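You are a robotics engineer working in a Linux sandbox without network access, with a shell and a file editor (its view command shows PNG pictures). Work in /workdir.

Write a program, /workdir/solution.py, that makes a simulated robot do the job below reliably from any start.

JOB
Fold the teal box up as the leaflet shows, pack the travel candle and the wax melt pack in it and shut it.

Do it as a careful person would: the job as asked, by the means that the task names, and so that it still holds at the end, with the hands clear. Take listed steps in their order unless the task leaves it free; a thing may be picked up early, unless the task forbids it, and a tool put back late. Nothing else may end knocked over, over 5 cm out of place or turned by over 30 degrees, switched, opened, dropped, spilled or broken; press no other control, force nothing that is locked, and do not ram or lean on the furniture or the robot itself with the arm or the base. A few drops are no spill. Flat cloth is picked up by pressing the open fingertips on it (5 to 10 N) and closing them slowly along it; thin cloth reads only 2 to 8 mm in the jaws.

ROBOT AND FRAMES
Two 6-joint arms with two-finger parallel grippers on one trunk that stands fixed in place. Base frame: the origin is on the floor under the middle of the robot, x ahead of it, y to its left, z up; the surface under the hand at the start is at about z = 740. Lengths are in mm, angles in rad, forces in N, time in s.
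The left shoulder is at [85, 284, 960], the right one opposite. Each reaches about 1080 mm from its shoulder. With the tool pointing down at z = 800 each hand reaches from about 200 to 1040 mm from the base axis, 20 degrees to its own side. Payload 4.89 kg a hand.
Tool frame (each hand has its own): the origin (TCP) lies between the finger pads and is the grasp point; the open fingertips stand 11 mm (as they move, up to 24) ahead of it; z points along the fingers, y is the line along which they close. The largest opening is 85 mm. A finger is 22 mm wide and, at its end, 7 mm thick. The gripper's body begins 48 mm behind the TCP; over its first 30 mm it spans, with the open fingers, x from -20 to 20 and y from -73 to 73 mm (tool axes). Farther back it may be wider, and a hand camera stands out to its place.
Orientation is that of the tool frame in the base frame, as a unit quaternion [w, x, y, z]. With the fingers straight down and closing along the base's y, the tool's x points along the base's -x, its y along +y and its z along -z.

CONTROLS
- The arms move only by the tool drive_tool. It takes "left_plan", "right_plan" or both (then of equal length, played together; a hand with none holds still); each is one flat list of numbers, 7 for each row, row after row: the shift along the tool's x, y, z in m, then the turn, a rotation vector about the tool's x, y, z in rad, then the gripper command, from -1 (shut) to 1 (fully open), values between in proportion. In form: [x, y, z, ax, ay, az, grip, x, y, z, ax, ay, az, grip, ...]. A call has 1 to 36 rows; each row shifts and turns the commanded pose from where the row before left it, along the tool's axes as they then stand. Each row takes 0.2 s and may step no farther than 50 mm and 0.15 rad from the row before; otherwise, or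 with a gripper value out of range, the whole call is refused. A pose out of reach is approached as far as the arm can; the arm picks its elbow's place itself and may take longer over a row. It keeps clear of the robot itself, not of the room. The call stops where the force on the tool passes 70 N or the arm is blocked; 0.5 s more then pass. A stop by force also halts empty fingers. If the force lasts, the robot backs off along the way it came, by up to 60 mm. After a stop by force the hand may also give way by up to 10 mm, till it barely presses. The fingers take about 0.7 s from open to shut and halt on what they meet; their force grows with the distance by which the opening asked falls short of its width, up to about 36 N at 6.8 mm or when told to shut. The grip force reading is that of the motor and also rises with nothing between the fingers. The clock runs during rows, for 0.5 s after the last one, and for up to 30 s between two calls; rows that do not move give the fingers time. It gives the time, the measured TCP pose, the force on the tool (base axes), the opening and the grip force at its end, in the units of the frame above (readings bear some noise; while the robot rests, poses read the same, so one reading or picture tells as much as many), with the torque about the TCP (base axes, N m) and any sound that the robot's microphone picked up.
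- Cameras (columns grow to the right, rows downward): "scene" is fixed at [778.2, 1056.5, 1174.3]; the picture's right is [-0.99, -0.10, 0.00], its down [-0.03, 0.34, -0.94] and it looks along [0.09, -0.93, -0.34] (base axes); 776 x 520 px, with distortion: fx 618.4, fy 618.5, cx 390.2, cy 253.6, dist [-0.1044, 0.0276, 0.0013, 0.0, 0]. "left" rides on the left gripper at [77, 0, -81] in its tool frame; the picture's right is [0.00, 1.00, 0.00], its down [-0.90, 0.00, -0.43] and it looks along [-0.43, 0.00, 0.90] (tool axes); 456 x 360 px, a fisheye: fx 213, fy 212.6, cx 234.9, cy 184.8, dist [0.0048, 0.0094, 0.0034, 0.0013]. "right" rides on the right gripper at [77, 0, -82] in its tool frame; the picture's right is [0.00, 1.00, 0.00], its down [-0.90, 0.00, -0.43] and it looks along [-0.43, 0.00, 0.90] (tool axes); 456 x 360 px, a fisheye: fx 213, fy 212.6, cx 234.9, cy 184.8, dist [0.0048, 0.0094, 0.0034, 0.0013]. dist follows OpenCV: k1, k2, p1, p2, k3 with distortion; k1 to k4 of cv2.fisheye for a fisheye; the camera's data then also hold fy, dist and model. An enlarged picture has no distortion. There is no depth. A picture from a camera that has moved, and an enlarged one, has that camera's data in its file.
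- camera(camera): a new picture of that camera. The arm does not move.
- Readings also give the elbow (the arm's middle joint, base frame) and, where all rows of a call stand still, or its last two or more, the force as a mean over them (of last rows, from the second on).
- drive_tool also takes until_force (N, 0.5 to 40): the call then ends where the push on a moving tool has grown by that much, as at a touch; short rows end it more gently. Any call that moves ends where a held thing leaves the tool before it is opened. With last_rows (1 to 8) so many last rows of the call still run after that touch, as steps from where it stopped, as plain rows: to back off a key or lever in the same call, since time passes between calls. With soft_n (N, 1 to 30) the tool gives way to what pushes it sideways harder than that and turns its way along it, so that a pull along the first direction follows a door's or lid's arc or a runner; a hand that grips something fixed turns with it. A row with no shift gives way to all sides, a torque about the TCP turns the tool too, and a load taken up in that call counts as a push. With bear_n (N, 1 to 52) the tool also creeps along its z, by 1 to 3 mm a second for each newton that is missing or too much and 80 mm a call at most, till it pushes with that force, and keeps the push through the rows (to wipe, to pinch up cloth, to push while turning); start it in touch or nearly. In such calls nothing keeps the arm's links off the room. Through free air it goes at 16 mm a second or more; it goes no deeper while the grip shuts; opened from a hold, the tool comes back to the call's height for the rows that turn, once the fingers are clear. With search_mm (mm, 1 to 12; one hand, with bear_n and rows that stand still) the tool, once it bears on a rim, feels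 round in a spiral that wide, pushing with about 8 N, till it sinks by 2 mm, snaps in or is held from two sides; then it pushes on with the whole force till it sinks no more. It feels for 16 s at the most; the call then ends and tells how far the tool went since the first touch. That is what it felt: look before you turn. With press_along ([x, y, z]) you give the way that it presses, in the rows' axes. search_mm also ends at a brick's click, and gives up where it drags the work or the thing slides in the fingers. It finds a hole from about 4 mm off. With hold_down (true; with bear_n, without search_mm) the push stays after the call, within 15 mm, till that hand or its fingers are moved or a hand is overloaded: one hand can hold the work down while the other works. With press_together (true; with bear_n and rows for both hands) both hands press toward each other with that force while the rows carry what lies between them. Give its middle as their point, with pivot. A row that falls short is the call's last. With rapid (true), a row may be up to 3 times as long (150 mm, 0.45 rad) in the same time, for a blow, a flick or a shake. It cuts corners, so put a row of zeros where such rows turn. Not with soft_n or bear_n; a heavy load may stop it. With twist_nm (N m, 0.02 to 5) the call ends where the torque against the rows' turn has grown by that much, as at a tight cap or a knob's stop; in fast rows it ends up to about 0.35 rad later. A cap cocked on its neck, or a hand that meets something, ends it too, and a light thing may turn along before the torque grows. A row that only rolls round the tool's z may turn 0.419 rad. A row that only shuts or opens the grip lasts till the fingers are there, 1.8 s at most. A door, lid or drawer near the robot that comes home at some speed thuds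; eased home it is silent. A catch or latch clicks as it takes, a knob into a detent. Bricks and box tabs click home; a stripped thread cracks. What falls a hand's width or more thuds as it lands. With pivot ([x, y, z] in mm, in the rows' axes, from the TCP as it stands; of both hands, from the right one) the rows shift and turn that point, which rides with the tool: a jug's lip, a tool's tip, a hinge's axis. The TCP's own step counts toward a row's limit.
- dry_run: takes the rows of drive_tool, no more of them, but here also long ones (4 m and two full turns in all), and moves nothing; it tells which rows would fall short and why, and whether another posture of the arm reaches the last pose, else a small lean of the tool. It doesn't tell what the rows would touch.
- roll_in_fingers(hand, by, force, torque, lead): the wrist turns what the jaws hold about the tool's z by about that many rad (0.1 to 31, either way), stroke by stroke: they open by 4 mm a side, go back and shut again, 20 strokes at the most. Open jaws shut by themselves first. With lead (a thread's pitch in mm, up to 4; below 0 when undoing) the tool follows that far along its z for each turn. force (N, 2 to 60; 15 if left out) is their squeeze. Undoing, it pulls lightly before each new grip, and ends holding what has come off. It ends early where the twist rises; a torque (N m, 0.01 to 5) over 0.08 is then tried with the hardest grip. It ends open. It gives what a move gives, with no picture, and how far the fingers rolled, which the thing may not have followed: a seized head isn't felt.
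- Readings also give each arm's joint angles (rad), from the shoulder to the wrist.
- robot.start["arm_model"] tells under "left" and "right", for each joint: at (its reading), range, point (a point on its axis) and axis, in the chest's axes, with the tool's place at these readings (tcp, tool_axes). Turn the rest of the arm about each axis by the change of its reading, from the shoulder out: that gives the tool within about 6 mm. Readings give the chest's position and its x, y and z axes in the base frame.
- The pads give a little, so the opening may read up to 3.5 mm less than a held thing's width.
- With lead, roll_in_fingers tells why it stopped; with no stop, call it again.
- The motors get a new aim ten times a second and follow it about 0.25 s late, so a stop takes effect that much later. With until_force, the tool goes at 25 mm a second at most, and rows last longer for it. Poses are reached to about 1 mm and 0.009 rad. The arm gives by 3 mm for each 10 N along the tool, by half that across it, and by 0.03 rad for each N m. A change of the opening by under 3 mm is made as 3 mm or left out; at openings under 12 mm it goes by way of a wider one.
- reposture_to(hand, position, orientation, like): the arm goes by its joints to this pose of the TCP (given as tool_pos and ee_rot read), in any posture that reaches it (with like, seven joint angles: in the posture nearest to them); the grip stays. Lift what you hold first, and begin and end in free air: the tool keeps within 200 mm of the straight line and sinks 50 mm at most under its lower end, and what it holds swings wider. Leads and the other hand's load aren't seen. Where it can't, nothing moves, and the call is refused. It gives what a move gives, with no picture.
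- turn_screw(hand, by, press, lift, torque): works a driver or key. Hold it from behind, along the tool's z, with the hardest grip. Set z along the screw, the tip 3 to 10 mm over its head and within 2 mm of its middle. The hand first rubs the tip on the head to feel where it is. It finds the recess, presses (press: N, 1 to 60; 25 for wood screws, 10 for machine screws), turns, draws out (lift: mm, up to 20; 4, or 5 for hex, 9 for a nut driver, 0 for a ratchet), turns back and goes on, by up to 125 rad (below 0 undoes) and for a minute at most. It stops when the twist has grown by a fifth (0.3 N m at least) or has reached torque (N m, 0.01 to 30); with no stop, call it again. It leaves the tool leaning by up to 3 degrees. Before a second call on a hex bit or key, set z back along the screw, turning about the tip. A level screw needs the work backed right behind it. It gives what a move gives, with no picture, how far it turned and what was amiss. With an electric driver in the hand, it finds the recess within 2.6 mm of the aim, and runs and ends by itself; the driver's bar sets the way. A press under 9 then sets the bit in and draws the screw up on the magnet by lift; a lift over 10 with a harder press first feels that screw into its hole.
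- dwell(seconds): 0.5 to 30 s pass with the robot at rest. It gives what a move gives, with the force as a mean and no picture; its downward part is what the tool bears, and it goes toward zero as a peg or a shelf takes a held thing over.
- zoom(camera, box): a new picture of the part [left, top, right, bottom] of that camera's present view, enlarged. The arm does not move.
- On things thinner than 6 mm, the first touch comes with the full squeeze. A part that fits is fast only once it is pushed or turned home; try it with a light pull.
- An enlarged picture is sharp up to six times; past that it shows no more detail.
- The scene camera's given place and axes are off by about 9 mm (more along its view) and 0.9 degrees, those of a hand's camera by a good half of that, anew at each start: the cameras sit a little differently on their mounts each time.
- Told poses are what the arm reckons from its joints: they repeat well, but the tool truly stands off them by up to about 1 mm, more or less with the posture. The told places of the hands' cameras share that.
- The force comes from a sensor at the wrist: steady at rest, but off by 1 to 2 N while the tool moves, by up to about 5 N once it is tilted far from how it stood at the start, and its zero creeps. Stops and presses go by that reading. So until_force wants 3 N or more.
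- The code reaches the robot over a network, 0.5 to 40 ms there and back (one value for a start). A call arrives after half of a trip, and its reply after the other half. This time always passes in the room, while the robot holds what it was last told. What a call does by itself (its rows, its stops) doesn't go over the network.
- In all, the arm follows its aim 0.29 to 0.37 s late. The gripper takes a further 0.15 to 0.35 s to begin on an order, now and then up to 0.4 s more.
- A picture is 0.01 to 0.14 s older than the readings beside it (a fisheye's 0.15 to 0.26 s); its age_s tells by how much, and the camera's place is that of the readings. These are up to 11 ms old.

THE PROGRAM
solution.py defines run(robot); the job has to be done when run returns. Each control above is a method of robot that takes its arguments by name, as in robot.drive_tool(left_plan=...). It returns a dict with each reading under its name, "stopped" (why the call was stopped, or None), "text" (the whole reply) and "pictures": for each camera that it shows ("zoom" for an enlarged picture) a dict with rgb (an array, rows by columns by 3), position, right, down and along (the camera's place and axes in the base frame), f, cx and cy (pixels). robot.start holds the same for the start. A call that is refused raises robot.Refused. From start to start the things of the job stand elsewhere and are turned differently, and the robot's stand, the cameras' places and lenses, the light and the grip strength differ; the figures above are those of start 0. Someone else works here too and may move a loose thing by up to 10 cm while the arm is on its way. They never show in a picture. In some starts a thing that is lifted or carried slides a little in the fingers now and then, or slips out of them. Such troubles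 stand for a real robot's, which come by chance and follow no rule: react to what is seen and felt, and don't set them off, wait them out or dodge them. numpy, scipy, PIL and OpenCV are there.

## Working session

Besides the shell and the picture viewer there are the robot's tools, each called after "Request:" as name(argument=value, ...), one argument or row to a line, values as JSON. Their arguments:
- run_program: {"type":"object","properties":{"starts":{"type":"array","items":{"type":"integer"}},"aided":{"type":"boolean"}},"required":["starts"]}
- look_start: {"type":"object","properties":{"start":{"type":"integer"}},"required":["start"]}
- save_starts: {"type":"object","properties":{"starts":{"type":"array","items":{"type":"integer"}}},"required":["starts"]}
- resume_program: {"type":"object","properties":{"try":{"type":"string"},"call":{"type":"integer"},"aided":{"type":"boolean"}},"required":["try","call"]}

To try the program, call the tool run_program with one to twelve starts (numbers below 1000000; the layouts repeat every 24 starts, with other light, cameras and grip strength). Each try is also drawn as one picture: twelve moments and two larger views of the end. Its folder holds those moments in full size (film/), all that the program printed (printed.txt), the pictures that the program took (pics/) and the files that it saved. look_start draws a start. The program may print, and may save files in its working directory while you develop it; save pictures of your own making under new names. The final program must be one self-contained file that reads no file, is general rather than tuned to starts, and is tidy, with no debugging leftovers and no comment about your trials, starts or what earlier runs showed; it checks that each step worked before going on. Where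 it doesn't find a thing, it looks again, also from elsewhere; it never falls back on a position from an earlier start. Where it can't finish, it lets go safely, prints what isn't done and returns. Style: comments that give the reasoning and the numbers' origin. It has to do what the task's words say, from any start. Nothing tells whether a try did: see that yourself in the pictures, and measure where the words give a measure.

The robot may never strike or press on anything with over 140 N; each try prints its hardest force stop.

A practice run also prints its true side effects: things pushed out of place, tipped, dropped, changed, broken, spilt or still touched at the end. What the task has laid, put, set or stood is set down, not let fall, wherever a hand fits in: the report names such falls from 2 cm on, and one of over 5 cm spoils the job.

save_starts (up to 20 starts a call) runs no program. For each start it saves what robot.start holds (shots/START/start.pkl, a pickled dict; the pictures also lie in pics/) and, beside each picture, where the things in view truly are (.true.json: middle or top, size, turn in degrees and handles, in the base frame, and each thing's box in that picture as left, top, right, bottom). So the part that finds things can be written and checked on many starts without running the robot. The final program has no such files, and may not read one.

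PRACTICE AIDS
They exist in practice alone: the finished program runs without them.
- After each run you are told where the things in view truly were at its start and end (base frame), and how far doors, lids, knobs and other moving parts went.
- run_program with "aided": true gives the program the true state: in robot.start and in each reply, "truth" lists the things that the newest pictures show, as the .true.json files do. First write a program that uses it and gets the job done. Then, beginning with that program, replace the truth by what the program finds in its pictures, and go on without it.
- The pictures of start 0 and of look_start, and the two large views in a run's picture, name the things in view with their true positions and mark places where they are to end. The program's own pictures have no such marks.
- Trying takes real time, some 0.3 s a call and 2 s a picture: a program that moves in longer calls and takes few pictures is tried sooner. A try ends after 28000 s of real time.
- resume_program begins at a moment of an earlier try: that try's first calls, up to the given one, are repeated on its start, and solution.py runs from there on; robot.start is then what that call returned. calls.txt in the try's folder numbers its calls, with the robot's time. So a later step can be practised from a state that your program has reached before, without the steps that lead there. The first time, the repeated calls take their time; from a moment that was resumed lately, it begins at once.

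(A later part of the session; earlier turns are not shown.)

Request:
run_program(
  starts=[100,101,102,103,104,105,106,107,108,109,110,111],
)

```text
start 100: the program ran to its end; ended at 751 s after 377 calls; force stops 0; side effects: none; picture: runs/054_start100/film.png
truly, at the start (base frame, mm): teal box middle [694.0, 57.0, 741.0], turned -86.0 degrees; travel candle middle [719.0, 297.0, 754.0], turned 152.0 degrees; teal box inside top [695.0, 57.0, 743.0], turned -86.0 degrees; wax melt pack middle [886.0, -186.0, 751.0], turned -28.0 degrees; teal box left front ear middle [600.0, 153.0, 741.0], turned to -0.0 degrees (shut 90.0, open 0.0); teal box left side middle [687.0, 159.0, 741.0], turned to 0.0 degrees (shut 90.0, open 0.0); teal box right front ear middle [614.0, -50.0, 741.0], turned to -0.0 degrees (shut 90.0, open 0.0); teal box right side middle [701.0, -45.0, 741.0], turned to 0.0 degrees (shut 90.0, open 0.0); teal box inner wall middle [562.0, 48.0, 741.0], turned to 0.0 degrees (shut 90.0, open 0.0); teal box wall top middle [585.0, 50.0, 741.0], turned to -0.0 degrees (shut 90.0, open 0.0); teal box front wall middle [609.0, 51.0, 741.0], turned to -0.0 degrees (shut 90.0, open 0.0); teal box left back ear middle [770.0, 165.0, 741.0], turned to 0.0 degrees (shut 90.0, open 0.0); teal box right back ear middle [784.0, -39.0, 741.0], turned to 0.0 degrees (shut 90.0, open 0.0); teal box back wall middle [778.0, 63.0, 741.0], turned to -0.0 degrees (shut 90.0, open 0.0); teal box left lid wing middle [854.0, 161.0, 741.0], turned to 0.0 degrees (shut 90.0, open 0.0); teal box right lid wing middle [866.0, -23.0, 741.0], turned to 0.0 degrees (shut 90.0, open 0.0)
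truly, at the end (base frame, mm): teal box middle [601.0, -31.0, 741.0], turned 0.0 degrees; teal box inside top [601.0, -29.0, 743.0], turned 0.0 degrees; teal box wall top middle [601.0, -92.0, 783.0], turned to 88.4 degrees (shut 90.0, open 0.0); teal box front wall middle [601.0, -96.0, 762.0], turned to 89.2 degrees (shut 90.0, open 0.0); teal box lid flap middle [601.0, -84.0, 773.0], turned to 88.4 degrees (shut 90.0, open 0.0); teal box left lid wing middle [525.0, -27.0, 771.0], turned to 93.3 degrees (shut 90.0, open 0.0); teal box lid middle [601.0, -24.0, 786.0], turned to 90.2 degrees (shut 90.0, open 0.0); teal box left side middle [519.0, -31.0, 762.0], turned to 89.0 degrees (shut 90.0, open 0.0); teal box back wall middle [601.0, 34.0, 762.0], turned to 86.6 degrees (shut 90.0, open 0.0); teal box right side middle [682.0, -31.0, 762.0], turned to 90.6 degrees (shut 90.0, open 0.0)
truly, parts that move: teal box left front ear turns from 90 (shut) to 0 (open) degrees: -0 at the start, -43.1 to 154.2 on the way, 89.5 at the end; teal box left side turns from 90 (shut) to 0 (open) degrees: 0 at the start, 0 to 150.3 on the way, 89 at the end; teal box right front ear turns from 90 (shut) to 0 (open) degrees: -0 at the start, -64.6 to 151.8 on the way, 89.5 at the end; teal box right side turns from 90 (shut) to 0 (open) degrees: 0 at the start, 0 to 156.4 on the way, 90.6 at the end; teal box inner wall turns from 90 (shut) to 0 (open) degrees: 0 at the start, 0 to 107.6 on the way, 90.6 at the end; teal box wall top turns from 90 (shut) to 0 (open) degrees: -0 at the start, -0 to 98.5 on the way, 88.4 at the end; teal box front wall turns from 90 (shut) to 0 (open) degrees: -0 at the start, -0.2 to 90.8 on the way, 89.2 at the end; teal box left back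 ear turns from 90 (shut) to 0 (open) degrees: 0 at the start, -43 to 152.7 on the way, 89.2 at the end
The travel candle slipped out of the fingers
The box is folded, packed and shut.

start 101: the program ran to its end; ended at 749 s after 393 calls; force stops 0; side effects: none; picture: runs/054_start101/film.png
truly, at the start (base frame, mm): teal box middle [770.0, -168.0, 741.0], turned -126.0 degrees; travel candle middle [630.0, 52.0, 754.0], turned -8.0 degrees; teal box inside top [771.0, -169.0, 743.0], turned -126.0 degrees; wax melt pack middle [755.0, -412.0, 751.0], turned -127.0 degrees; teal box inner wall middle [663.0, -91.0, 741.0], turned to 0.0 degrees (shut 90.0, open 0.0); teal box left front ear middle [759.0, -35.0, 741.0], turned to -0.0 degrees (shut 90.0, open 0.0); teal box wall top middle [682.0, -105.0, 741.0], turned to -0.0 degrees (shut 90.0, open 0.0); teal box front wall middle [701.0, -119.0, 741.0], turned to -0.0 degrees (shut 90.0, open 0.0); teal box left side middle [829.0, -85.0, 741.0], turned to 0.0 degrees (shut 90.0, open 0.0); teal box right front ear middle [640.0, -200.0, 741.0], turned to -0.0 degrees (shut 90.0, open 0.0); teal box right side middle [710.0, -251.0, 741.0], turned to 0.0 degrees (shut 90.0, open 0.0); teal box right back ear middle [779.0, -300.0, 741.0], turned to 0.0 degrees (shut 90.0, open 0.0); teal box left back ear middle [898.0, -134.0, 741.0], turned to 0.0 degrees (shut 90.0, open 0.0); teal box back wall middle [839.0, -217.0, 741.0], turned to -0.0 degrees (shut 90.0, open 0.0); teal box right lid wing middle [852.0, -340.0, 741.0], turned to 0.0 degrees (shut 90.0, open 0.0); leaflet middle [1009.0, 199.0, 873.0], turned -71.0 degrees
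truly, at the end (base frame, mm): teal box middle [651.0, -30.0, 741.0], turned 0.0 degrees; teal box inside top [651.0, -28.0, 743.0], turned 0.0 degrees; teal box wall top middle [651.0, -91.0, 782.0], turned to 90.9 degrees (shut 90.0, open 0.0); teal box front wall middle [651.0, -94.0, 762.0], turned to 89.3 degrees (shut 90.0, open 0.0); teal box lid flap middle [651.0, -82.0, 768.0], turned to 86.9 degrees (shut 90.0, open 0.0); teal box inner wall middle [651.0, -87.0, 762.0], turned to 88.1 degrees (shut 90.0, open 0.0); teal box left back ear middle [593.0, 32.0, 762.0], turned to 89.3 degrees (shut 90.0, open 0.0); teal box back wall middle [652.0, 36.0, 762.0], turned to 86.8 degrees (shut 90.0, open 0.0); teal box lid middle [651.0, -23.0, 784.0], turned to 92.2 degrees (shut 90.0, open 0.0); teal box left lid wing middle [575.0, -25.0, 768.0], turned to 92.4 degrees (shut 90.0, open 0.0); teal box left side middle [570.0, -29.0, 762.0], turned to 89.4 degrees (shut 90.0, open 0.0); teal box right side middle [733.0, -30.0, 762.0], turned to 90.7 degrees (shut 90.0, open 0.0)
truly, parts that move: teal box inner wall turns from 90 (shut) to 0 (open) degrees: 0 at the start, 0 to 107.8 on the way, 88.1 at the end; teal box left front ear turns from 90 (shut) to 0 (open) degrees: -0 at the start, -43.7 to 154 on the way, 89.5 at the end; teal box wall top turns from 90 (shut) to 0 (open) degrees: -0 at the start, -0 to 98.6 on the way, 90.9 at the end; teal box front wall turns from 90 (shut) to 0 (open) degrees: -0 at the start, -0.1 to 90.8 on the way, 89.3 at the end; teal box left side turns from 90 (shut) to 0 (open) degrees: 0 at the start, 0 to 150.4 on the way, 89.4 at the end; teal box right front ear turns from 90 (shut) to 0 (open) degrees: -0 at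 the start, -69.3 to 152.7 on the way, 89.5 at the end; teal box right side turns from 90 (shut) to 0 (open) degrees: 0 at the start, 0 to 157.7 on the way, 90.7 at the end; teal box right back ear turns from 90 (shut) to 0 (open) degrees: 0 at the start, -69.3 to 154.9 on the way, 89.3 at the end
The box is folded, packed and shut.

start 102: the program ran to its end; ended at 823 s after 419 calls; force stops 0; side effects: none; picture: runs/054_start102/film.png
truly, at the start (base frame, mm): teal box middle [726.0, -68.0, 741.0], turned 153.0 degrees; travel candle middle [995.0, -157.0, 754.0], turned -23.0 degrees; teal box inside top [725.0, -69.0, 743.0], turned 153.0 degrees; wax melt pack middle [963.0, -33.0, 751.0], turned -175.0 degrees; teal box lid flap middle [618.0, -282.0, 741.0], turned to 0.0 degrees (shut 90.0, open 0.0); teal box lid middle [652.0, -215.0, 741.0], turned to -0.0 degrees (shut 90.0, open 0.0); teal box right lid wing middle [569.0, -176.0, 741.0], turned to 0.0 degrees (shut 90.0, open 0.0); teal box left lid wing middle [733.0, -258.0, 741.0], turned to 0.0 degrees (shut 90.0, open 0.0); teal box back wall middle [688.0, -143.0, 741.0], turned to -0.0 degrees (shut 90.0, open 0.0); teal box right back ear middle [597.0, -97.0, 741.0], turned to 0.0 degrees (shut 90.0, open 0.0); teal box left back ear middle [779.0, -188.0, 741.0], turned to 0.0 degrees (shut 90.0, open 0.0); teal box right front ear middle [673.0, 55.0, 741.0], turned to -0.0 degrees (shut 90.0, open 0.0); teal box inner wall middle [785.0, 51.0, 741.0], turned to 0.0 degrees (shut 90.0, open 0.0); teal box wall top middle [774.0, 30.0, 741.0], turned to -0.0 degrees (shut 90.0, open 0.0); teal box right side middle [634.0, -22.0, 741.0], turned to 0.0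 degrees (shut 90.0, open 0.0); teal box left side middle [817.0, -113.0, 741.0], turned to 0.0 degrees (shut 90.0, open 0.0)
truly, at the end (base frame, mm): teal box middle [700.0, -32.0, 741.0], turned 0.0 degrees; travel candle middle [665.0, -29.0, 757.0], turned 168.0 degrees; teal box inside top [700.0, -30.0, 743.0], turned 0.0 degrees; teal box wall top middle [700.0, -93.0, 783.0], turned to 88.6 degrees (shut 90.0, open 0.0); teal box front wall middle [700.0, -96.0, 762.0], turned to 89.2 degrees (shut 90.0, open 0.0); teal box lid flap middle [700.0, -84.0, 771.0], turned to 87.9 degrees (shut 90.0, open 0.0); teal box inner wall middle [700.0, -89.0, 762.0], turned to 90.4 degrees (shut 90.0, open 0.0); teal box left lid wing middle [625.0, -28.0, 770.0], turned to 95.6 degrees (shut 90.0, open 0.0); teal box lid middle [700.0, -24.0, 785.0], turned to 90.9 degrees (shut 90.0, open 0.0); teal box left side middle [618.0, -32.0, 762.0], turned to 89.1 degrees (shut 90.0, open 0.0); teal box back wall middle [700.0, 34.0, 762.0], turned to 86.7 degrees (shut 90.0, open 0.0); teal box right side middle [782.0, -32.0, 762.0], turned to 89.7 degrees (shut 90.0, open 0.0); leaflet middle [1038.0, 300.0, 873.0], turned -79.0 degrees
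truly, parts that move: teal box lid flap turns from 90 (shut) to 0 (open) degrees: 0 at the start, 0 to 100.5 on the way, 87.9 at the end; teal box lid turns from 90 (shut) to 0 (open) degrees: -0 at the start, -1.9 to 90.9 on the way, 90.9 at the end; teal box right lid wing turns from 90 (shut) to 0 (open) degrees: 0 at the start, 0 to 160 on the way, 92.7 at the end; teal box left lid wing turns from 90 (shut) to 0 (open) degrees: 0 at the start, 0 to 164.7 on the way, 95.6 at the end; teal box back wall turns from 90 (shut) to 0 (open) degrees: -0 at the start, -0.3 to 90.6 on the way, 86.7 at the end; teal box right back ear turns from 90 (shut) to 0 (open) degrees: 0 at the start, -53.5 to 153.8 on the way, 89.3 at the end; teal box left back ear turns from 90 (shut) to 0 (open) degrees: 0 at the start, -41.4 to 157.8 on the way, 89.2 at the end; teal box right front ear turns from 90 (shut) to 0 (open) degrees: -0 at the start, -53.5 to 154.8 on the way, 89.5 at the end
The box is folded, packed and shut.

start 103: the program ran to its end; ended at 771 s after 400 calls; force stops 0; side effects: none; picture: runs/054_start103/film.png
truly, at the start (base frame, mm): teal box middle [726.0, -53.0, 741.0], turned 32.0 degrees; travel candle middle [911.0, 210.0, 754.0], turned -132.0 degrees; teal box inside top [725.0, -52.0, 743.0], turned 32.0 degrees; wax melt pack middle [1033.0, -80.0, 751.0], turned 89.0 degrees; teal box left front ear middle [686.0, -181.0, 741.0], turned to -0.0 degrees (shut 90.0, open 0.0); teal box left side middle [640.0, -108.0, 741.0], turned to 0.0 degrees (shut 90.0, open 0.0); teal box inner wall middle [797.0, -165.0, 741.0], turned to 0.0 degrees (shut 90.0, open 0.0); teal box wall top middle [784.0, -145.0, 741.0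], turned to -0.0 degrees (shut 90.0, open 0.0); teal box front wall middle [771.0, -125.0, 741.0], turned to -0.0 degrees (shut 90.0, open 0.0); teal box left back ear middle [595.0, -37.0, 741.0], turned to 0.0 degrees (shut 90.0, open 0.0); teal box right front ear middle [858.0, -71.0, 741.0], turned to -0.0 degrees (shut 90.0, open 0.0); teal box back wall middle [681.0, 19.0, 741.0], turned to -0.0 degrees (shut 90.0, open 0.0); teal box right side middle [812.0, 2.0, 741.0], turned to 0.0 degrees (shut 90.0, open 0.0); teal box left lid wing middle [559.0, 39.0, 741.0], turned to 0.0 degrees (shut 90.0, open 0.0); teal box lid middle [638.0, 86.0, 741.0], turned to -0.0 degrees (shut 90.0, open 0.0); teal box right back ear middle [767.0, 73.0, 741.0], turned to 0.0 degrees (shut 90.0, open 0.0)
truly, at the end (base frame, mm): teal box middle [698.0, -28.0, 741.0], turned -1.0 degrees; teal box inside top [698.0, -26.0, 743.0], turned -1.0 degrees; wax melt pack middle [664.0, -26.0, 754.0], turned -1.0 degrees; teal box wall top middle [697.0, -89.0, 783.0], turned to 89.7 degrees (shut 90.0, open 0.0); teal box front wall middle [697.0, -92.0, 762.0], turned to 89.2 degrees (shut 90.0, open 0.0); teal box lid flap middle [697.0, -81.0, 770.0], turned to 87.5 degrees (shut 90.0, open 0.0); teal box back wall middle [698.0, 37.0, 762.0], turned to 86.7 degrees (shut 90.0, open 0.0); teal box lid middle [698.0, -21.0, 784.0], turned to 91.4 degrees (shut 90.0, open 0.0); teal box left lid wing middle [622.0, -23.0, 769.0], turned to 94.2 degrees (shut 90.0, open 0.0); teal box left side middle [616.0, -27.0, 762.0], turned to 89.1 degrees (shut 90.0, open 0.0); teal box right side middle [779.0, -29.0, 762.0], turned to 89.8 degrees (shut 90.0, open 0.0)
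truly, parts that move: teal box left front ear turns from 90 (shut) to 0 (open) degrees: -0 at the start, -37.9 to 154.8 on the way, 89.5 at the end; teal box left side turns from 90 (shut) to 0 (open) degrees: 0 at the start, 0 to 148.9 on the way, 89.1 at the end; teal box inner wall turns from 90 (shut) to 0 (open) degrees: 0 at the start, 0 to 107.9 on the way, 89.3 at the end; teal box wall top turns from 90 (shut) to 0 (open) degrees: -0 at the start, -0 to 97.8 on the way, 89.7 at the end; teal box front wall turns from 90 (shut) to 0 (open) degrees: -0 at the start, -0.1 to 90 on the way, 89.2 at the end; teal box left back ear turns from 90 (shut) to 0 (open) degrees: 0 at the start, -37.8 to 154.8 on the way, 89.2 at the end; teal box right front ear turns from 90 (shut) to 0 (open) degrees: -0 at the start, -57.2 to 153.7 on the way, 89.5 at the end; teal box back wall turns from 90 (shut) to 0 (open) degrees: -0 at the start, -0.2 to 90.6 on the way, 86.7 at the end
The box is folded, packed and shut.

start 104: the program ran to its end; ended at 726 s after 382 calls; force stops 0; side effects: none; picture: runs/054_start104/film.png
truly, at the start (base frame, mm): teal box middle [676.0, 20.0, 741.0], turned -153.0 degrees; travel candle middle [1004.0, 14.0, 754.0], turned 24.0 degrees; teal box inside top [677.0, 18.0, 743.0], turned -153.0 degrees; wax melt pack middle [667.0, -294.0, 751.0], turned 96.0 degrees; teal box inner wall middle [617.0, 138.0, 741.0], turned to 0.0 degrees (shut 90.0, open 0.0); teal box wall top middle [627.0, 117.0, 741.0], turned to -0.0 degrees (shut 90.0, open 0.0); teal box left front ear middle [728.0, 143.0, 741.0], turned to -0.0 degrees (shut 90.0, open 0.0); teal box front wall middle [638.0, 95.0, 741.0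], turned to -0.0 degrees (shut 90.0, open 0.0); teal box right front ear middle [546.0, 51.0, 741.0], turned to -0.0 degrees (shut 90.0, open 0.0); teal box left side middle [768.0, 66.0, 741.0], turned to 0.0 degrees (shut 90.0, open 0.0); teal box right side middle [585.0, -26.0, 741.0], turned to 0.0 degrees (shut 90.0, open 0.0); teal box right lid wing middle [670.0, -171.0, 741.0], turned to 0.0 degrees (shut 90.0, open 0.0); teal box right back ear middle [624.0, -101.0, 741.0], turned to 0.0 degrees (shut 90.0, open 0.0); teal box left back ear middle [805.0, -9.0, 741.0], turned to 0.0 degrees (shut 90.0, open 0.0); teal box back wall middle [715.0, -56.0, 741.0], turned to -0.0 degrees (shut 90.0, open 0.0); teal box lid middle [751.0, -127.0, 741.0], turned to -0.0 degrees (shut 90.0, open 0.0)
truly, at the end (base frame, mm): teal box inside top [650.0, -27.0, 743.0], turned 0.0 degrees; teal box wall top middle [650.0, -90.0, 783.0], turned to 89.6 degrees (shut 90.0, open 0.0); teal box front wall middle [650.0, -93.0, 762.0], turned to 89.2 degrees (shut 90.0, open 0.0); teal box lid flap middle [650.0, -82.0, 771.0], turned to 87.6 degrees (shut 90.0, open 0.0); teal box back wall middle [651.0, 36.0, 762.0], turned to 86.7 degrees (shut 90.0, open 0.0); teal box lid middle [650.0, -22.0, 785.0], turned to 91.2 degrees (shut 90.0, open 0.0); teal box left lid wing middle [574.0, -24.0, 770.0], turned to 92.7 degrees (shut 90.0, open 0.0); teal box left side middle [568.0, -28.0, 762.0], turned to 89.1 degrees (shut 90.0, open 0.0); teal box right side middle [732.0, -30.0, 762.0], turned to 90.5 degrees (shut 90.0, open 0.0)
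truly, parts that move: teal box inner wall turns from 90 (shut) to 0 (open) degrees: 0 at the start, 0 to 108.1 on the way, 89.4 at the end; teal box wall top turns from 90 (shut) to 0 (open) degrees: -0 at the start, -0 to 98.5 on the way, 89.6 at the end; teal box left front ear turns from 90 (shut) to 0 (open) degrees: -0 at the start, -42 to 154.1 on the way, 89.5 at the end; teal box front wall turns from 90 (shut) to 0 (open) degrees: -0 at the start, -0 to 90.8 on the way, 89.2 at the end; teal box right front ear turns from 90 (shut) to 0 (open) degrees: -0 at the start, -63.1 to 154.1 on the way, 89.5 at the end; teal box left side turns from 90 (shut) to 0 (open) degrees: 0 at the start, 0 to 150 on the way, 89.1 at the end; teal box right side turns from 90 (shut) to 0 (open) degrees: 0 at the start, 0 to 155.9 on the way, 90.5 at the end; teal box right lid wing turns from 90 (shut) to 0 (open) degrees: 0 at the start, 0 to 156.7 on the way, 90.8 at the end
The box is folded, packed and shut.

start 105: the program ran to its end; ended at 789 s after 412 calls; force stops 0; side effects: none; picture: runs/054_start105/film.png
truly, at the start (base frame, mm): teal box middle [666.0, -178.0, 741.0], turned 139.0 degrees; travel candle middle [949.0, -58.0, 754.0], turned 122.0 degrees; teal box inside top [665.0, -180.0, 743.0], turned 139.0 degrees; wax melt pack middle [957.0, -256.0, 751.0], turned -150.0 degrees; teal box lid flap middle [510.0, -360.0, 741.0], turned to 0.0 degrees (shut 90.0, open 0.0); teal box lid middle [559.0, -303.0, 741.0], turned to -0.0 degrees (shut 90.0, open 0.0); teal box right lid wing middle [487.0, -245.0, 741.0], turned to 0.0 degrees (shut 90.0, open 0.0); teal box left lid wing middle [627.0, -365.0, 741.0],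 turned to 0.0 degrees (shut 90.0, open 0.0); teal box back wall middle [611.0, -243.0, 741.0], turned to -0.0 degrees (shut 90.0, open 0.0); teal box right front ear middle [645.0, -46.0, 741.0], turned to -0.0 degrees (shut 90.0, open 0.0); teal box right back ear middle [534.0, -175.0, 741.0], turned to 0.0 degrees (shut 90.0, open 0.0); teal box left back ear middle [688.0, -308.0, 741.0], turned to 0.0 degrees (shut 90.0, open 0.0); teal box right side middle [589.0, -112.0, 741.0], turned to 0.0 degrees (shut 90.0, open 0.0); teal box inner wall middle [752.0, -78.0, 741.0], turned to -0.0 degrees (shut 90.0, open 0.0); teal box wall top middle [737.0, -96.0, 741.0], turned to -0.0 degrees (shut 90.0, open 0.0); teal box front wall middle [721.0, -114.0, 741.0], turned to -0.0 degrees (shut 90.0, open 0.0)
truly, at the end (base frame, mm): teal box middle [650.0, -30.0, 741.0], turned 0.0 degrees; teal box inside top [650.0, -28.0, 743.0], turned 0.0 degrees; teal box wall top middle [650.0, -91.0, 783.0], turned to 90.4 degrees (shut 90.0, open 0.0); teal box front wall middle [650.0, -94.0, 762.0], turned to 89.3 degrees (shut 90.0, open 0.0); teal box lid flap middle [650.0, -83.0, 770.0], turned to 87.4 degrees (shut 90.0, open 0.0); teal box lid middle [650.0, -23.0, 784.0], turned to 91.6 degrees (shut 90.0, open 0.0); teal box back wall middle [650.0, 35.0, 762.0], turned to 86.8 degrees (shut 90.0, open 0.0); teal box left lid wing middle [574.0, -25.0, 769.0], turned to 94.8 degrees (shut 90.0, open 0.0); teal box left side middle [569.0, -29.0, 762.0], turned to 90.4 degrees (shut 90.0, open 0.0); leaflet middle [932.0, 427.0, 873.0], turned -91.0 degrees; teal box right side middle [731.0, -30.0, 762.0], turned to 90.5 degrees (shut 90.0, open 0.0)
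truly, parts that move: teal box lid flap turns from 90 (shut) to 0 (open) degrees: 0 at the start, 0 to 99.5 on the way, 87.4 at the end; teal box lid turns from 90 (shut) to 0 (open) degrees: -0 at the start, -1.9 to 91.6 on the way, 91.6 at the end; teal box right lid wing turns from 90 (shut) to 0 (open) degrees: 0 at the start, 0 to 161.4 on the way, 93.5 at the end; teal box left lid wing turns from 90 (shut) to 0 (open) degrees: 0 at the start, 0 to 163.5 on the way, 94.8 at the end; teal box back wall turns from 90 (shut) to 0 (open) degrees: -0 at the start, -0.2 to 90.6 on the way, 86.8 at the end; teal box right front ear turns from 90 (shut) to 0 (open) degrees: -0 at the start, -60.7 to 153.8 on the way, 89.5 at the end; teal box right back ear turns from 90 (shut) to 0 (open) degrees: 0 at the start, -60.7 to 156.1 on the way, 89.3 at the end; teal box left back ear turns from 90 (shut) to 0 (open) degrees: 0 at the start, -58.9 to 156 on the way, 89.3 at the end
The box is folded, packed and shut.

start 106: the program ran to its end; ended at 739 s after 383 calls; force stops 0; side effects: none; picture: runs/054_start106/film.png
truly, at the start (base frame, mm): teal box middle [768.0, 116.0, 741.0], turned 144.0 degrees; travel candle middle [713.0, 342.0, 754.0], turned -48.0 degrees; teal box inside top [767.0, 115.0, 743.0], turned 144.0 degrees; wax melt pack middle [955.0, 26.0, 751.0], turned -57.0 degrees; teal box lid flap middle [627.0, -77.0, 741.0], turned to 0.0 degrees (shut 90.0, open 0.0); teal box right lid wing middle [596.0, 36.0, 741.0], turned to 0.0 degrees (shut 90.0, open 0.0); teal box lid middle [672.0, -16.0, 741.0], turned to -0.0 degrees (shut 90.0, open 0.0); teal box left lid wing middle [745.0, -73.0, 741.0], turned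 to 0.0 degrees (shut 90.0, open 0.0); teal box right back ear middle [636.0, 108.0, 741.0], turned to 0.0 degrees (shut 90.0, open 0.0); teal box back wall middle [718.0, 48.0, 741.0], turned to -0.0 degrees (shut 90.0, open 0.0); teal box right front ear middle [736.0, 246.0, 741.0], turned to -0.0 degrees (shut 90.0, open 0.0); teal box left back ear middle [801.0, -11.0, 741.0], turned to 0.0 degrees (shut 90.0, open 0.0); teal box right side middle [685.0, 176.0, 741.0], turned to 0.0 degrees (shut 90.0, open 0.0); teal box left side middle [851.0, 56.0, 741.0], turned to 0.0 degrees (shut 90.0, open 0.0)
truly, at the end (base frame, mm): teal box inside top [652.0, -28.0, 743.0], turned 0.0 degrees; teal box wall top middle [652.0, -91.0, 782.0], turned to 91.0 degrees (shut 90.0, open 0.0); teal box front wall middle [652.0, -94.0, 762.0], turned to 89.3 degrees (shut 90.0, open 0.0); teal box inner wall middle [652.0, -87.0, 762.0], turned to 88.0 degrees (shut 90.0, open 0.0); teal box lid flap middle [652.0, -83.0, 766.0], turned to 86.1 degrees (shut 90.0, open 0.0); teal box back wall middle [652.0, 35.0, 762.0], turned to 86.9 degrees (shut 90.0, open 0.0); teal box lid middle [652.0, -23.0, 782.0], turned to 93.2 degrees (shut 90.0, open 0.0); teal box left side middle [570.0, -30.0, 762.0], turned to 89.4 degrees (shut 90.0, open 0.0); teal box left lid wing middle [577.0, -25.0, 767.0], turned to 97.2 degrees (shut 90.0, open 0.0); teal box right side middle [733.0, -30.0, 762.0], turned to 90.6 degrees (shut 90.0, open 0.0); leaflet middle [1003.0, 463.0, 873.0], turned -98.0 degrees
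truly, parts that move: teal box lid flap turns from 90 (shut) to 0 (open) degrees: 0 at the start, 0 to 99.5 on the way, 86.1 at the end; teal box right lid wing turns from 90 (shut) to 0 (open) degrees: 0 at the start, 0 to 157.4 on the way, 91.2 at the end; teal box lid turns from 90 (shut) to 0 (open) degrees: -0 at the start, -2 to 93.2 on the way, 93.2 at the end; teal box left lid wing turns from 90 (shut) to 0 (open) degrees: 0 at the start, 0 to 167.4 on the way, 97.2 at the end; teal box right back ear turns from 90 (shut) to 0 (open) degrees: 0 at the start, -69.9 to 156.3 on the way, 89.3 at the end; teal box back wall turns from 90 (shut) to 0 (open) degrees: -0 at the start, -0.3 to 90.6 on the way, 86.9 at the end; teal box right front ear turns from 90 (shut) to 0 (open) degrees: -0 at the start, -70 to 152.2 on the way, 89.5 at the end; teal box left back ear turns from 90 (shut) to 0 (open) degrees: 0 at the start, -31 to 155.4 on the way, 89.3 at the end
The box is folded, packed and shut.

start 107: the program ran to its end; ended at 746 s after 378 calls; force stops 0; side effects: none; picture: runs/054_start107/film.png
truly, at the start (base frame, mm): teal box middle [792.0, -145.0, 741.0], turned -81.0 degrees; travel candle middle [691.0, 135.0, 754.0], turned 86.0 degrees; teal box inside top [794.0, -145.0, 743.0], turned -81.0 degrees; wax melt pack middle [919.0, -314.0, 751.0], turned 99.0 degrees; teal box right front ear middle [722.0, -259.0, 741.0], turned to -0.0 degrees (shut 90.0, open 0.0); teal box inner wall middle [661.0, -165.0, 741.0], turned to 0.0 degrees (shut 90.0, open 0.0); teal box wall top middle [685.0, -161.0, 741.0], turned to -0.0 degrees (shut 90.0, open 0.0); teal box left front ear middle [691.0, -57.0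, 741.0], turned to -0.0 degrees (shut 90.0, open 0.0); teal box front wall middle [708.0, -158.0, 741.0], turned to -0.0 degrees (shut 90.0, open 0.0); teal box right side middle [808.0, -246.0, 741.0], turned to 0.0 degrees (shut 90.0, open 0.0); teal box left side middle [776.0, -44.0, 741.0], turned to 0.0 degrees (shut 90.0, open 0.0); teal box left back ear middle [860.0, -31.0, 741.0], turned to 0.0 degrees (shut 90.0, open 0.0); teal box right back ear middle [891.0, -233.0, 741.0], turned to 0.0 degrees (shut 90.0, open 0.0)
truly, at the end (base frame, mm): teal box middle [653.0, -31.0, 741.0], turned 0.0 degrees; teal box inside top [653.0, -29.0, 743.0], turned 0.0 degrees; teal box wall top middle [653.0, -92.0, 783.0], turned to 87.7 degrees (shut 90.0, open 0.0); teal box front wall middle [653.0, -95.0, 762.0], turned to 89.2 degrees (shut 90.0, open 0.0); teal box lid flap middle [653.0, -83.0, 774.0], turned to 88.6 degrees (shut 90.0, open 0.0); teal box left lid wing middle [577.0, -26.0, 771.0], turned to 92.1 degrees (shut 90.0, open 0.0); teal box lid middle [653.0, -23.0, 786.0], turned to 89.8 degrees (shut 90.0, open 0.0); teal box left side middle [571.0, -30.0, 762.0], turned to 88.9 degrees (shut 90.0, open 0.0); teal box back wall middle [653.0, 35.0, 762.0], turned to 86.6 degrees (shut 90.0, open 0.0); teal box right side middle [735.0, -31.0, 762.0], turned to 88.9 degrees (shut 90.0, open 0.0); leaflet middle [991.0, 284.0, 873.0], turned -86.0 degrees
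truly, parts that move: teal box right front ear turns from 90 (shut) to 0 (open) degrees: -0 at the start, -29.7 to 156.7 on the way, 89.5 at the end; teal box inner wall turns from 90 (shut) to 0 (open) degrees: 0 at the start, 0 to 108 on the way, 91.3 at the end; teal box wall top turns from 90 (shut) to 0 (open) degrees: -0 at the start, -0 to 97.5 on the way, 87.7 at the end; teal box left front ear turns from 90 (shut) to 0 (open) degrees: -0 at the start, -31.8 to 153.8 on the way, 89.5 at the end; teal box front wall turns from 90 (shut) to 0 (open) degrees: -0 at the start, -0.1 to 90 on the way, 89.2 at the end; teal box right side turns from 90 (shut) to 0 (open) degrees: 0 at the start, 0 to 147 on the way, 88.9 at the end; teal box left side turns from 90 (shut) to 0 (open) degrees: 0 at the start, 0 to 147.5 on the way, 88.9 at the end; teal box left back ear turns from 90 (shut) to 0 (open) degrees: 0 at the start, -31.7 to 155.3 on the way, 89.2 at the end
The box is folded, packed and shut.

start 108: the program ran to its end; ended at 769 s after 388 calls; force stops 0; side effects: none; picture: runs/054_start108/film.png
truly, at the start (base frame, mm): teal box middle [734.0, -18.0, 741.0], turned -18.0 degrees; travel candle middle [760.0, 417.0, 754.0], turned 16.0 degrees; teal box inside top [735.0, -17.0, 743.0], turned -18.0 degrees; wax melt pack middle [990.0, -9.0, 751.0], turned 146.0 degrees; teal box left front ear middle [611.0, -70.0, 741.0], turned to -0.0 degrees (shut 90.0, open 0.0); teal box left lid wing middle [697.0, 168.0, 741.0], turned to 0.0 degrees (shut 90.0, open 0.0); teal box inner wall middle [694.0, -144.0, 741.0], turned to 0.0 degrees (shut 90.0, open 0.0); teal box lid flap middle [807.0, 209.0, 741.0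], turned to 0.0 degrees (shut 90.0, open 0.0); teal box wall top middle [701.0, -122.0, 741.0], turned to -0.0 degrees (shut 90.0, open 0.0); teal box front wall middle [709.0, -99.0, 741.0], turned to -0.0 degrees (shut 90.0, open 0.0); teal box left side middle [637.0, 13.0, 741.0], turned to 0.0 degrees (shut 90.0, open 0.0); teal box lid middle [784.0, 138.0, 741.0], turned to -0.0 degrees (shut 90.0, open 0.0); teal box left back ear middle [663.0, 93.0, 741.0], turned to 0.0 degrees (shut 90.0, open 0.0); teal box right front ear middle [805.0, -132.0, 741.0], turned to -0.0 degrees (shut 90.0, open 0.0); teal box back wall middle [760.0, 62.0, 741.0], turned to -0.0 degrees (shut 90.0, open 0.0)
truly, at the end (base frame, mm): teal box inside top [698.0, -29.0, 743.0], turned 0.0 degrees; teal box wall top middle [698.0, -92.0, 783.0], turned to 87.5 degrees (shut 90.0, open 0.0); teal box front wall middle [698.0, -95.0, 762.0], turned to 89.2 degrees (shut 90.0, open 0.0); teal box lid flap middle [698.0, -83.0, 770.0], turned to 87.5 degrees (shut 90.0, open 0.0); teal box inner wall middle [698.0, -88.0, 763.0], turned to 91.5 degrees (shut 90.0, open 0.0); teal box lid middle [698.0, -23.0, 784.0], turned to 91.4 degrees (shut 90.0, open 0.0); teal box left lid wing middle [622.0, -27.0, 769.0], turned to 93.8 degrees (shut 90.0, open 0.0); teal box left side middle [616.0, -31.0, 762.0], turned to 88.9 degrees (shut 90.0, open 0.0); teal box back wall middle [698.0, 35.0, 762.0], turned to 86.7 degrees (shut 90.0, open 0.0); teal box right side middle [779.0, -31.0, 762.0], turned to 90.7 degrees (shut 90.0, open 0.0)
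truly, parts that move: teal box left front ear turns from 90 (shut) to 0 (open) degrees: -0 at the start, -29 to 155.6 on the way, 89.5 at the end; teal box left lid wing turns from 90 (shut) to 0 (open) degrees: 0 at the start, 0 to 162.4 on the way, 93.8 at the end; teal box inner wall turns from 90 (shut) to 0 (open) degrees: 0 at the start, 0 to 108.6 on the way, 91.5 at the end; teal box lid flap turns from 90 (shut) to 0 (open) degrees: 0 at the start, 0 to 100.1 on the way, 87.5 at the end; teal box wall top turns from 90 (shut) to 0 (open) degrees: -0 at the start, -0 to 98.6 on the way, 87.5 at the end; teal box front wall turns from 90 (shut) to 0 (open) degrees: -0 at the start, -0.1 to 90.8 on the way, 89.2 at the end; teal box left side turns from 90 (shut) to 0 (open) degrees: 0 at the start, 0 to 146.8 on the way, 88.9 at the end; teal box lid turns from 90 (shut) to 0 (open) degrees: -0 at the start, -1.9 to 91.4 on the way, 91.4 at the end
The box is folded, packed and shut.

start 109: the program ran to its end; ended at 428 s after 256 calls; force stops 0; side effects: none; picture: runs/054_start109/film.png
truly, at the start (base frame, mm): teal box middle [777.0, 95.0, 741.0], turned 22.0 degrees; travel candle middle [1005.0, 93.0, 754.0], turned 119.0 degrees; teal box inside top [776.0, 96.0, 743.0], turned 22.0 degrees; wax melt pack middle [1002.0, -79.0, 751.0], turned 88.0 degrees; teal box left lid wing middle [628.0, 215.0, 741.0], turned to 0.0 degrees (shut 90.0, open 0.0); teal box lid flap middle [686.0, 316.0, 741.0], turned to 0.0 degrees (shut 90.0, open 0.0); teal box lid middle [714.0, 247.0, 741.0], turned to -0.0 degrees (shut 90.0, open 0.0); teal box left back ear middle [650.0, 134.0, 741.0], turned to 0.0 degrees (shut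 90.0, open 0.0); teal box left front ear middle [715.0, -24.0, 741.0], turned to -0.0 degrees (shut 90.0, open 0.0); teal box back wall middle [744.0, 173.0, 741.0], turned to -0.0 degrees (shut 90.0, open 0.0); teal box right lid wing middle [799.0, 284.0, 741.0], turned to 0.0 degrees (shut 90.0, open 0.0); teal box inner wall middle [826.0, -27.0, 741.0], turned to 0.0 degrees (shut 90.0, open 0.0); teal box left side middle [682.0, 56.0, 741.0], turned to 0.0 degrees (shut 90.0, open 0.0); teal box wall top middle [818.0, -6.0, 741.0], turned to -0.0 degrees (shut 90.0, open 0.0); teal box front wall middle [809.0, 16.0, 741.0], turned to -0.0 degrees (shut 90.0, open 0.0); teal box right back ear middle [839.0, 211.0, 741.0], turned to 0.0 degrees (shut 90.0, open 0.0)
truly, at the end (base frame, mm): teal box middle [799.0, -2.0, 742.0], turned 91.0 degrees; travel candle middle [821.0, 419.0, 754.0], turned 119.0 degrees; teal box inside top [798.0, -2.0, 743.0], turned 91.0 degrees; wax melt pack middle [737.0, -342.0, 751.0], turned 88.0 degrees; teal box left back ear middle [718.0, -91.0, 762.0], turned to -15.8 degrees (shut 90.0, open 0.0); teal box right back ear middle [715.0, 86.0, 762.0], turned to -17.7 degrees (shut 90.0, open 0.0); teal box left lid wing middle [634.0, -97.0, 742.0], turned to 0.0 degrees (shut 90.0, open 0.0); teal box right lid wing middle [631.0, 88.0, 742.0], turned to 0.2 degrees (shut 90.0, open 0.0); teal box left side middle [801.0, -84.0, 762.0], turned to 89.1 degrees (shut 90.0, open 0.0); teal box right side middle [798.0, 80.0, 762.0], turned to 89.1 degrees (shut 90.0, open 0.0); teal box back wall middle [715.0, -3.0, 742.0], turned to -0.2 degrees (shut 90.0, open 0.0); teal box lid middle [635.0, -4.0, 742.0], turned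 to -0.0 degrees (shut 90.0, open 0.0); teal box lid flap middle [560.0, -6.0, 741.0], turned to -0.0 degrees (shut 90.0, open 0.0); teal box wall top middle [861.0, -1.0, 782.0], turned to 90.9 degrees (shut 90.0, open 0.0); teal box inner wall middle [857.0, -1.0, 762.0], turned to 88.1 degrees (shut 90.0, open 0.0); teal box front wall middle [864.0, -1.0, 762.0], turned to 89.3 degrees (shut 90.0, open 0.0)
truly, parts that move: teal box left lid wing turns from 90 (shut) to 0 (open) degrees: 0 at the start, 0 to 0 on the way, 0 at the end; teal box lid flap turns from 90 (shut) to 0 (open) degrees: 0 at the start, 0 to 0 on the way, -0 at the end; teal box lid turns from 90 (shut) to 0 (open) degrees: -0 at the start, -0 to 0.1 on the way, -0 at the end; teal box left back ear turns from 90 (shut) to 0 (open) degrees: 0 at the start, -35.3 to 0 on the way, -15.8 at the end; teal box left front ear turns from 90 (shut) to 0 (open) degrees: -0 at the start, -35.4 to 155.4 on the way, 89.5 at the end; teal box back wall turns from 90 (shut) to 0 (open) degrees: -0 at the start, -0.2 to -0 on the way, -0.2 at the end; teal box right lid wing turns from 90 (shut) to 0 (open) degrees: 0 at the start, 0 to 0.2 on the way, 0.2 at the end; teal box inner wall turns from 90 (shut) to 0 (open) degrees: 0 at the start, 0 to 108.6 on the way, 88.1 at the end
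Could not turn in the back ears: an arm was stopped: row 13 (row 13: joint 3 at its end (1 is at the shoulder); short by 7.0 mm and 0.017 rad)
Could not turn in the back ears: an arm was stopped: row 13 (row 13: joint 3 at its end (1 is at the shoulder); short by 6.0 mm and 0.017 rad)
Could not turn in the back ears: an arm was stopped: row 13 (row 13: joint 3 at its end (1 is at the shoulder); short by 7.0 mm and 0.017 rad)
Not done: turn in the back ears; raise the back wall; fold the lid's wings and flap; pack the candle and the wax melts; shut the lid

start 110: the program ran to its end; ended at 790 s after 409 calls; force stops 0; side effects: none; picture: runs/054_start110/film.png
truly, at the start (base frame, mm): teal box middle [817.0, 89.0, 741.0], turned 131.0 degrees; travel candle middle [933.0, 242.0, 754.0], turned 18.0 degrees; teal box inside top [816.0, 88.0, 743.0], turned 131.0 degrees; wax melt pack middle [829.0, -325.0, 751.0], turned 88.0 degrees; teal box left lid wing middle [750.0, -89.0, 741.0], turned to 0.0 degrees (shut 90.0, open 0.0); teal box lid flap middle [635.0, -66.0, 741.0], turned to 0.0 degrees (shut 90.0, open 0.0); teal box lid middle [692.0, -17.0, 741.0], turned to -0.0 degrees (shut 90.0, open 0.0); teal box left back ear middle [819.0, -43.0, 741.0], turned to 0.0 degrees (shut 90.0, open 0.0)
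truly, at the end (base frame, mm): teal box middle [699.0, -31.0, 741.0], turned 0.0 degrees; teal box inside top [699.0, -29.0, 743.0], turned 0.0 degrees; wax melt pack middle [666.0, -29.0, 754.0], turned 0.0 degrees; teal box wall top middle [700.0, -92.0, 783.0], turned to 90.1 degrees (shut 90.0, open 0.0); teal box front wall middle [700.0, -95.0, 762.0], turned to 89.3 degrees (shut 90.0, open 0.0); teal box lid flap middle [700.0, -84.0, 773.0], turned to 88.4 degrees (shut 90.0, open 0.0); teal box inner wall middle [700.0, -88.0, 762.0], turned to 88.9 degrees (shut 90.0, open 0.0); teal box left lid wing middle [624.0, -27.0, 771.0], turned to 94.2 degrees (shut 90.0, open 0.0); teal box lid middle [699.0, -24.0, 786.0], turned to 90.1 degrees (shut 90.0, open 0.0); teal box left side middle [618.0, -32.0, 762.0], turned to 90.1 degrees (shut 90.0, open 0.0); teal box back wall middle [699.0, 34.0, 762.0], turned to 86.6 degrees (shut 90.0, open 0.0); teal box right side middle [781.0, -31.0, 762.0], turned to 90.6 degrees (shut 90.0, open 0.0)
truly, parts that move: teal box left lid wing turns from 90 (shut) to 0 (open) degrees: 0 at the start, 0 to 162.4 on the way, 94.2 at the end; teal box lid flap turns from 90 (shut) to 0 (open) degrees: 0 at the start, 0 to 102.9 on the way, 88.4 at the end; teal box lid turns from 90 (shut) to 0 (open) degrees: -0 at the start, -1.9 to 90.1 on the way, 90.1 at the end; teal box left back ear turns from 90 (shut) to 0 (open) degrees: 0 at the start, -57.3 to 154.8 on the way, 89.3 at the end; teal box right front ear turns from 90 (shut) to 0 (open) degrees: -0 at the start, -64.9 to 153.9 on the way, 89.5 at the end; teal box right side turns from 90 (shut) to 0 (open) degrees: 0 at the start, 0 to 156.5 on the way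, 90.6 at the end; teal box right back ear turns from 90 (shut) to 0 (open) degrees: 0 at the start, -64.9 to 155.8 on the way, 89.3 at the end; teal box front wall turns from 90 (shut) to 0 (open) degrees: -0 at the start, -0.1 to 90.8 on the way, 89.3 at the end
The box is folded, packed and shut.

start 111: the program ran to its end; ended at 743 s after 378 calls; force stops 0; side effects: none; picture: runs/054_start111/film.png
truly, at the start (base frame, mm): teal box middle [735.0, -130.0, 741.0], turned -105.0 degrees; travel candle middle [817.0, 124.0, 754.0], turned 78.0 degrees; teal box inside top [737.0, -131.0, 743.0], turned -105.0 degrees; wax melt pack middle [739.0, -315.0, 751.0], turned -130.0 degrees; teal box right front ear middle [626.0, -207.0, 741.0], turned to -0.0 degrees (shut 90.0, open 0.0); teal box right side middle [709.0, -229.0, 741.0], turned to 0.0 degrees (shut 90.0, open 0.0); teal box inner wall middle [607.0, -96.0, 741.0], turned to 0.0 degrees (shut 90.0, open 0.0); teal box wall top middle [630.0, -102.0, 741.0], turned to -0.0 degrees (shut 90.0, open 0.0); teal box front wall middle [653.0, -109.0, 741.0], turned to -0.0 degrees (shut 90.0, open 0.0); teal box right back ear middle [790.0, -250.0, 741.0], turned to 0.0 degrees (shut 90.0, open 0.0); teal box back wall middle [817.0, -152.0, 741.0], turned to -0.0 degrees (shut 90.0, open 0.0)
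truly, at the end (base frame, mm): teal box middle [649.0, -25.0, 741.0], turned 0.0 degrees; teal box inside top [649.0, -24.0, 743.0], turned 0.0 degrees; teal box wall top middle [649.0, -87.0, 782.0], turned to 91.5 degrees (shut 90.0, open 0.0); teal box front wall middle [649.0, -90.0, 762.0], turned to 89.3 degrees (shut 90.0, open 0.0); teal box lid flap middle [649.0, -78.0, 771.0], turned to 87.8 degrees (shut 90.0, open 0.0); teal box inner wall middle [649.0, -83.0, 762.0], turned to 87.5 degrees (shut 90.0, open 0.0); teal box back wall middle [649.0, 40.0, 762.0], turned to 86.7 degrees (shut 90.0, open 0.0); teal box lid middle [649.0, -18.0, 785.0], turned to 91.0 degrees (shut 90.0, open 0.0); teal box left lid wing middle [573.0, -21.0, 770.0], turned to 92.9 degrees (shut 90.0, open 0.0); teal box left side middle [568.0, -25.0, 762.0], turned to 89.5 degrees (shut 90.0, open 0.0); teal box right side middle [731.0, -25.0, 762.0], turned to 90.6 degrees (shut 90.0, open 0.0)
truly, parts that move: teal box right front ear turns from 90 (shut) to 0 (open) degrees: -0 at the start, -67.1 to 152.5 on the way, 89.5 at the end; teal box right side turns from 90 (shut) to 0 (open) degrees: 0 at the start, 0 to 157.2 on the way, 90.6 at the end; teal box inner wall turns from 90 (shut) to 0 (open) degrees: 0 at the start, 0 to 108 on the way, 87.5 at the end; teal box wall top turns from 90 (shut) to 0 (open) degrees: -0 at the start, -0 to 98.6 on the way, 91.5 at the end; teal box front wall turns from 90 (shut) to 0 (open) degrees: -0 at the start, -0.1 to 90.8 on the way, 89.3 at the end; teal box right back ear turns from 90 (shut) to 0 (open) degrees: 0 at the start, -67.1 to 157.9 on the way, 89.3 at the end; teal box back wall turns from 90 (shut) to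 0 (open) degrees: -0 at the start, -0.2 to 90.6 on the way, 86.7 at the end; teal box right lid wing turns from 90 (shut) to 0 (open) degrees: 0 at the start, 0 to 159.8 on the way, 92.4 at the end
The box is folded, packed and shut.
```

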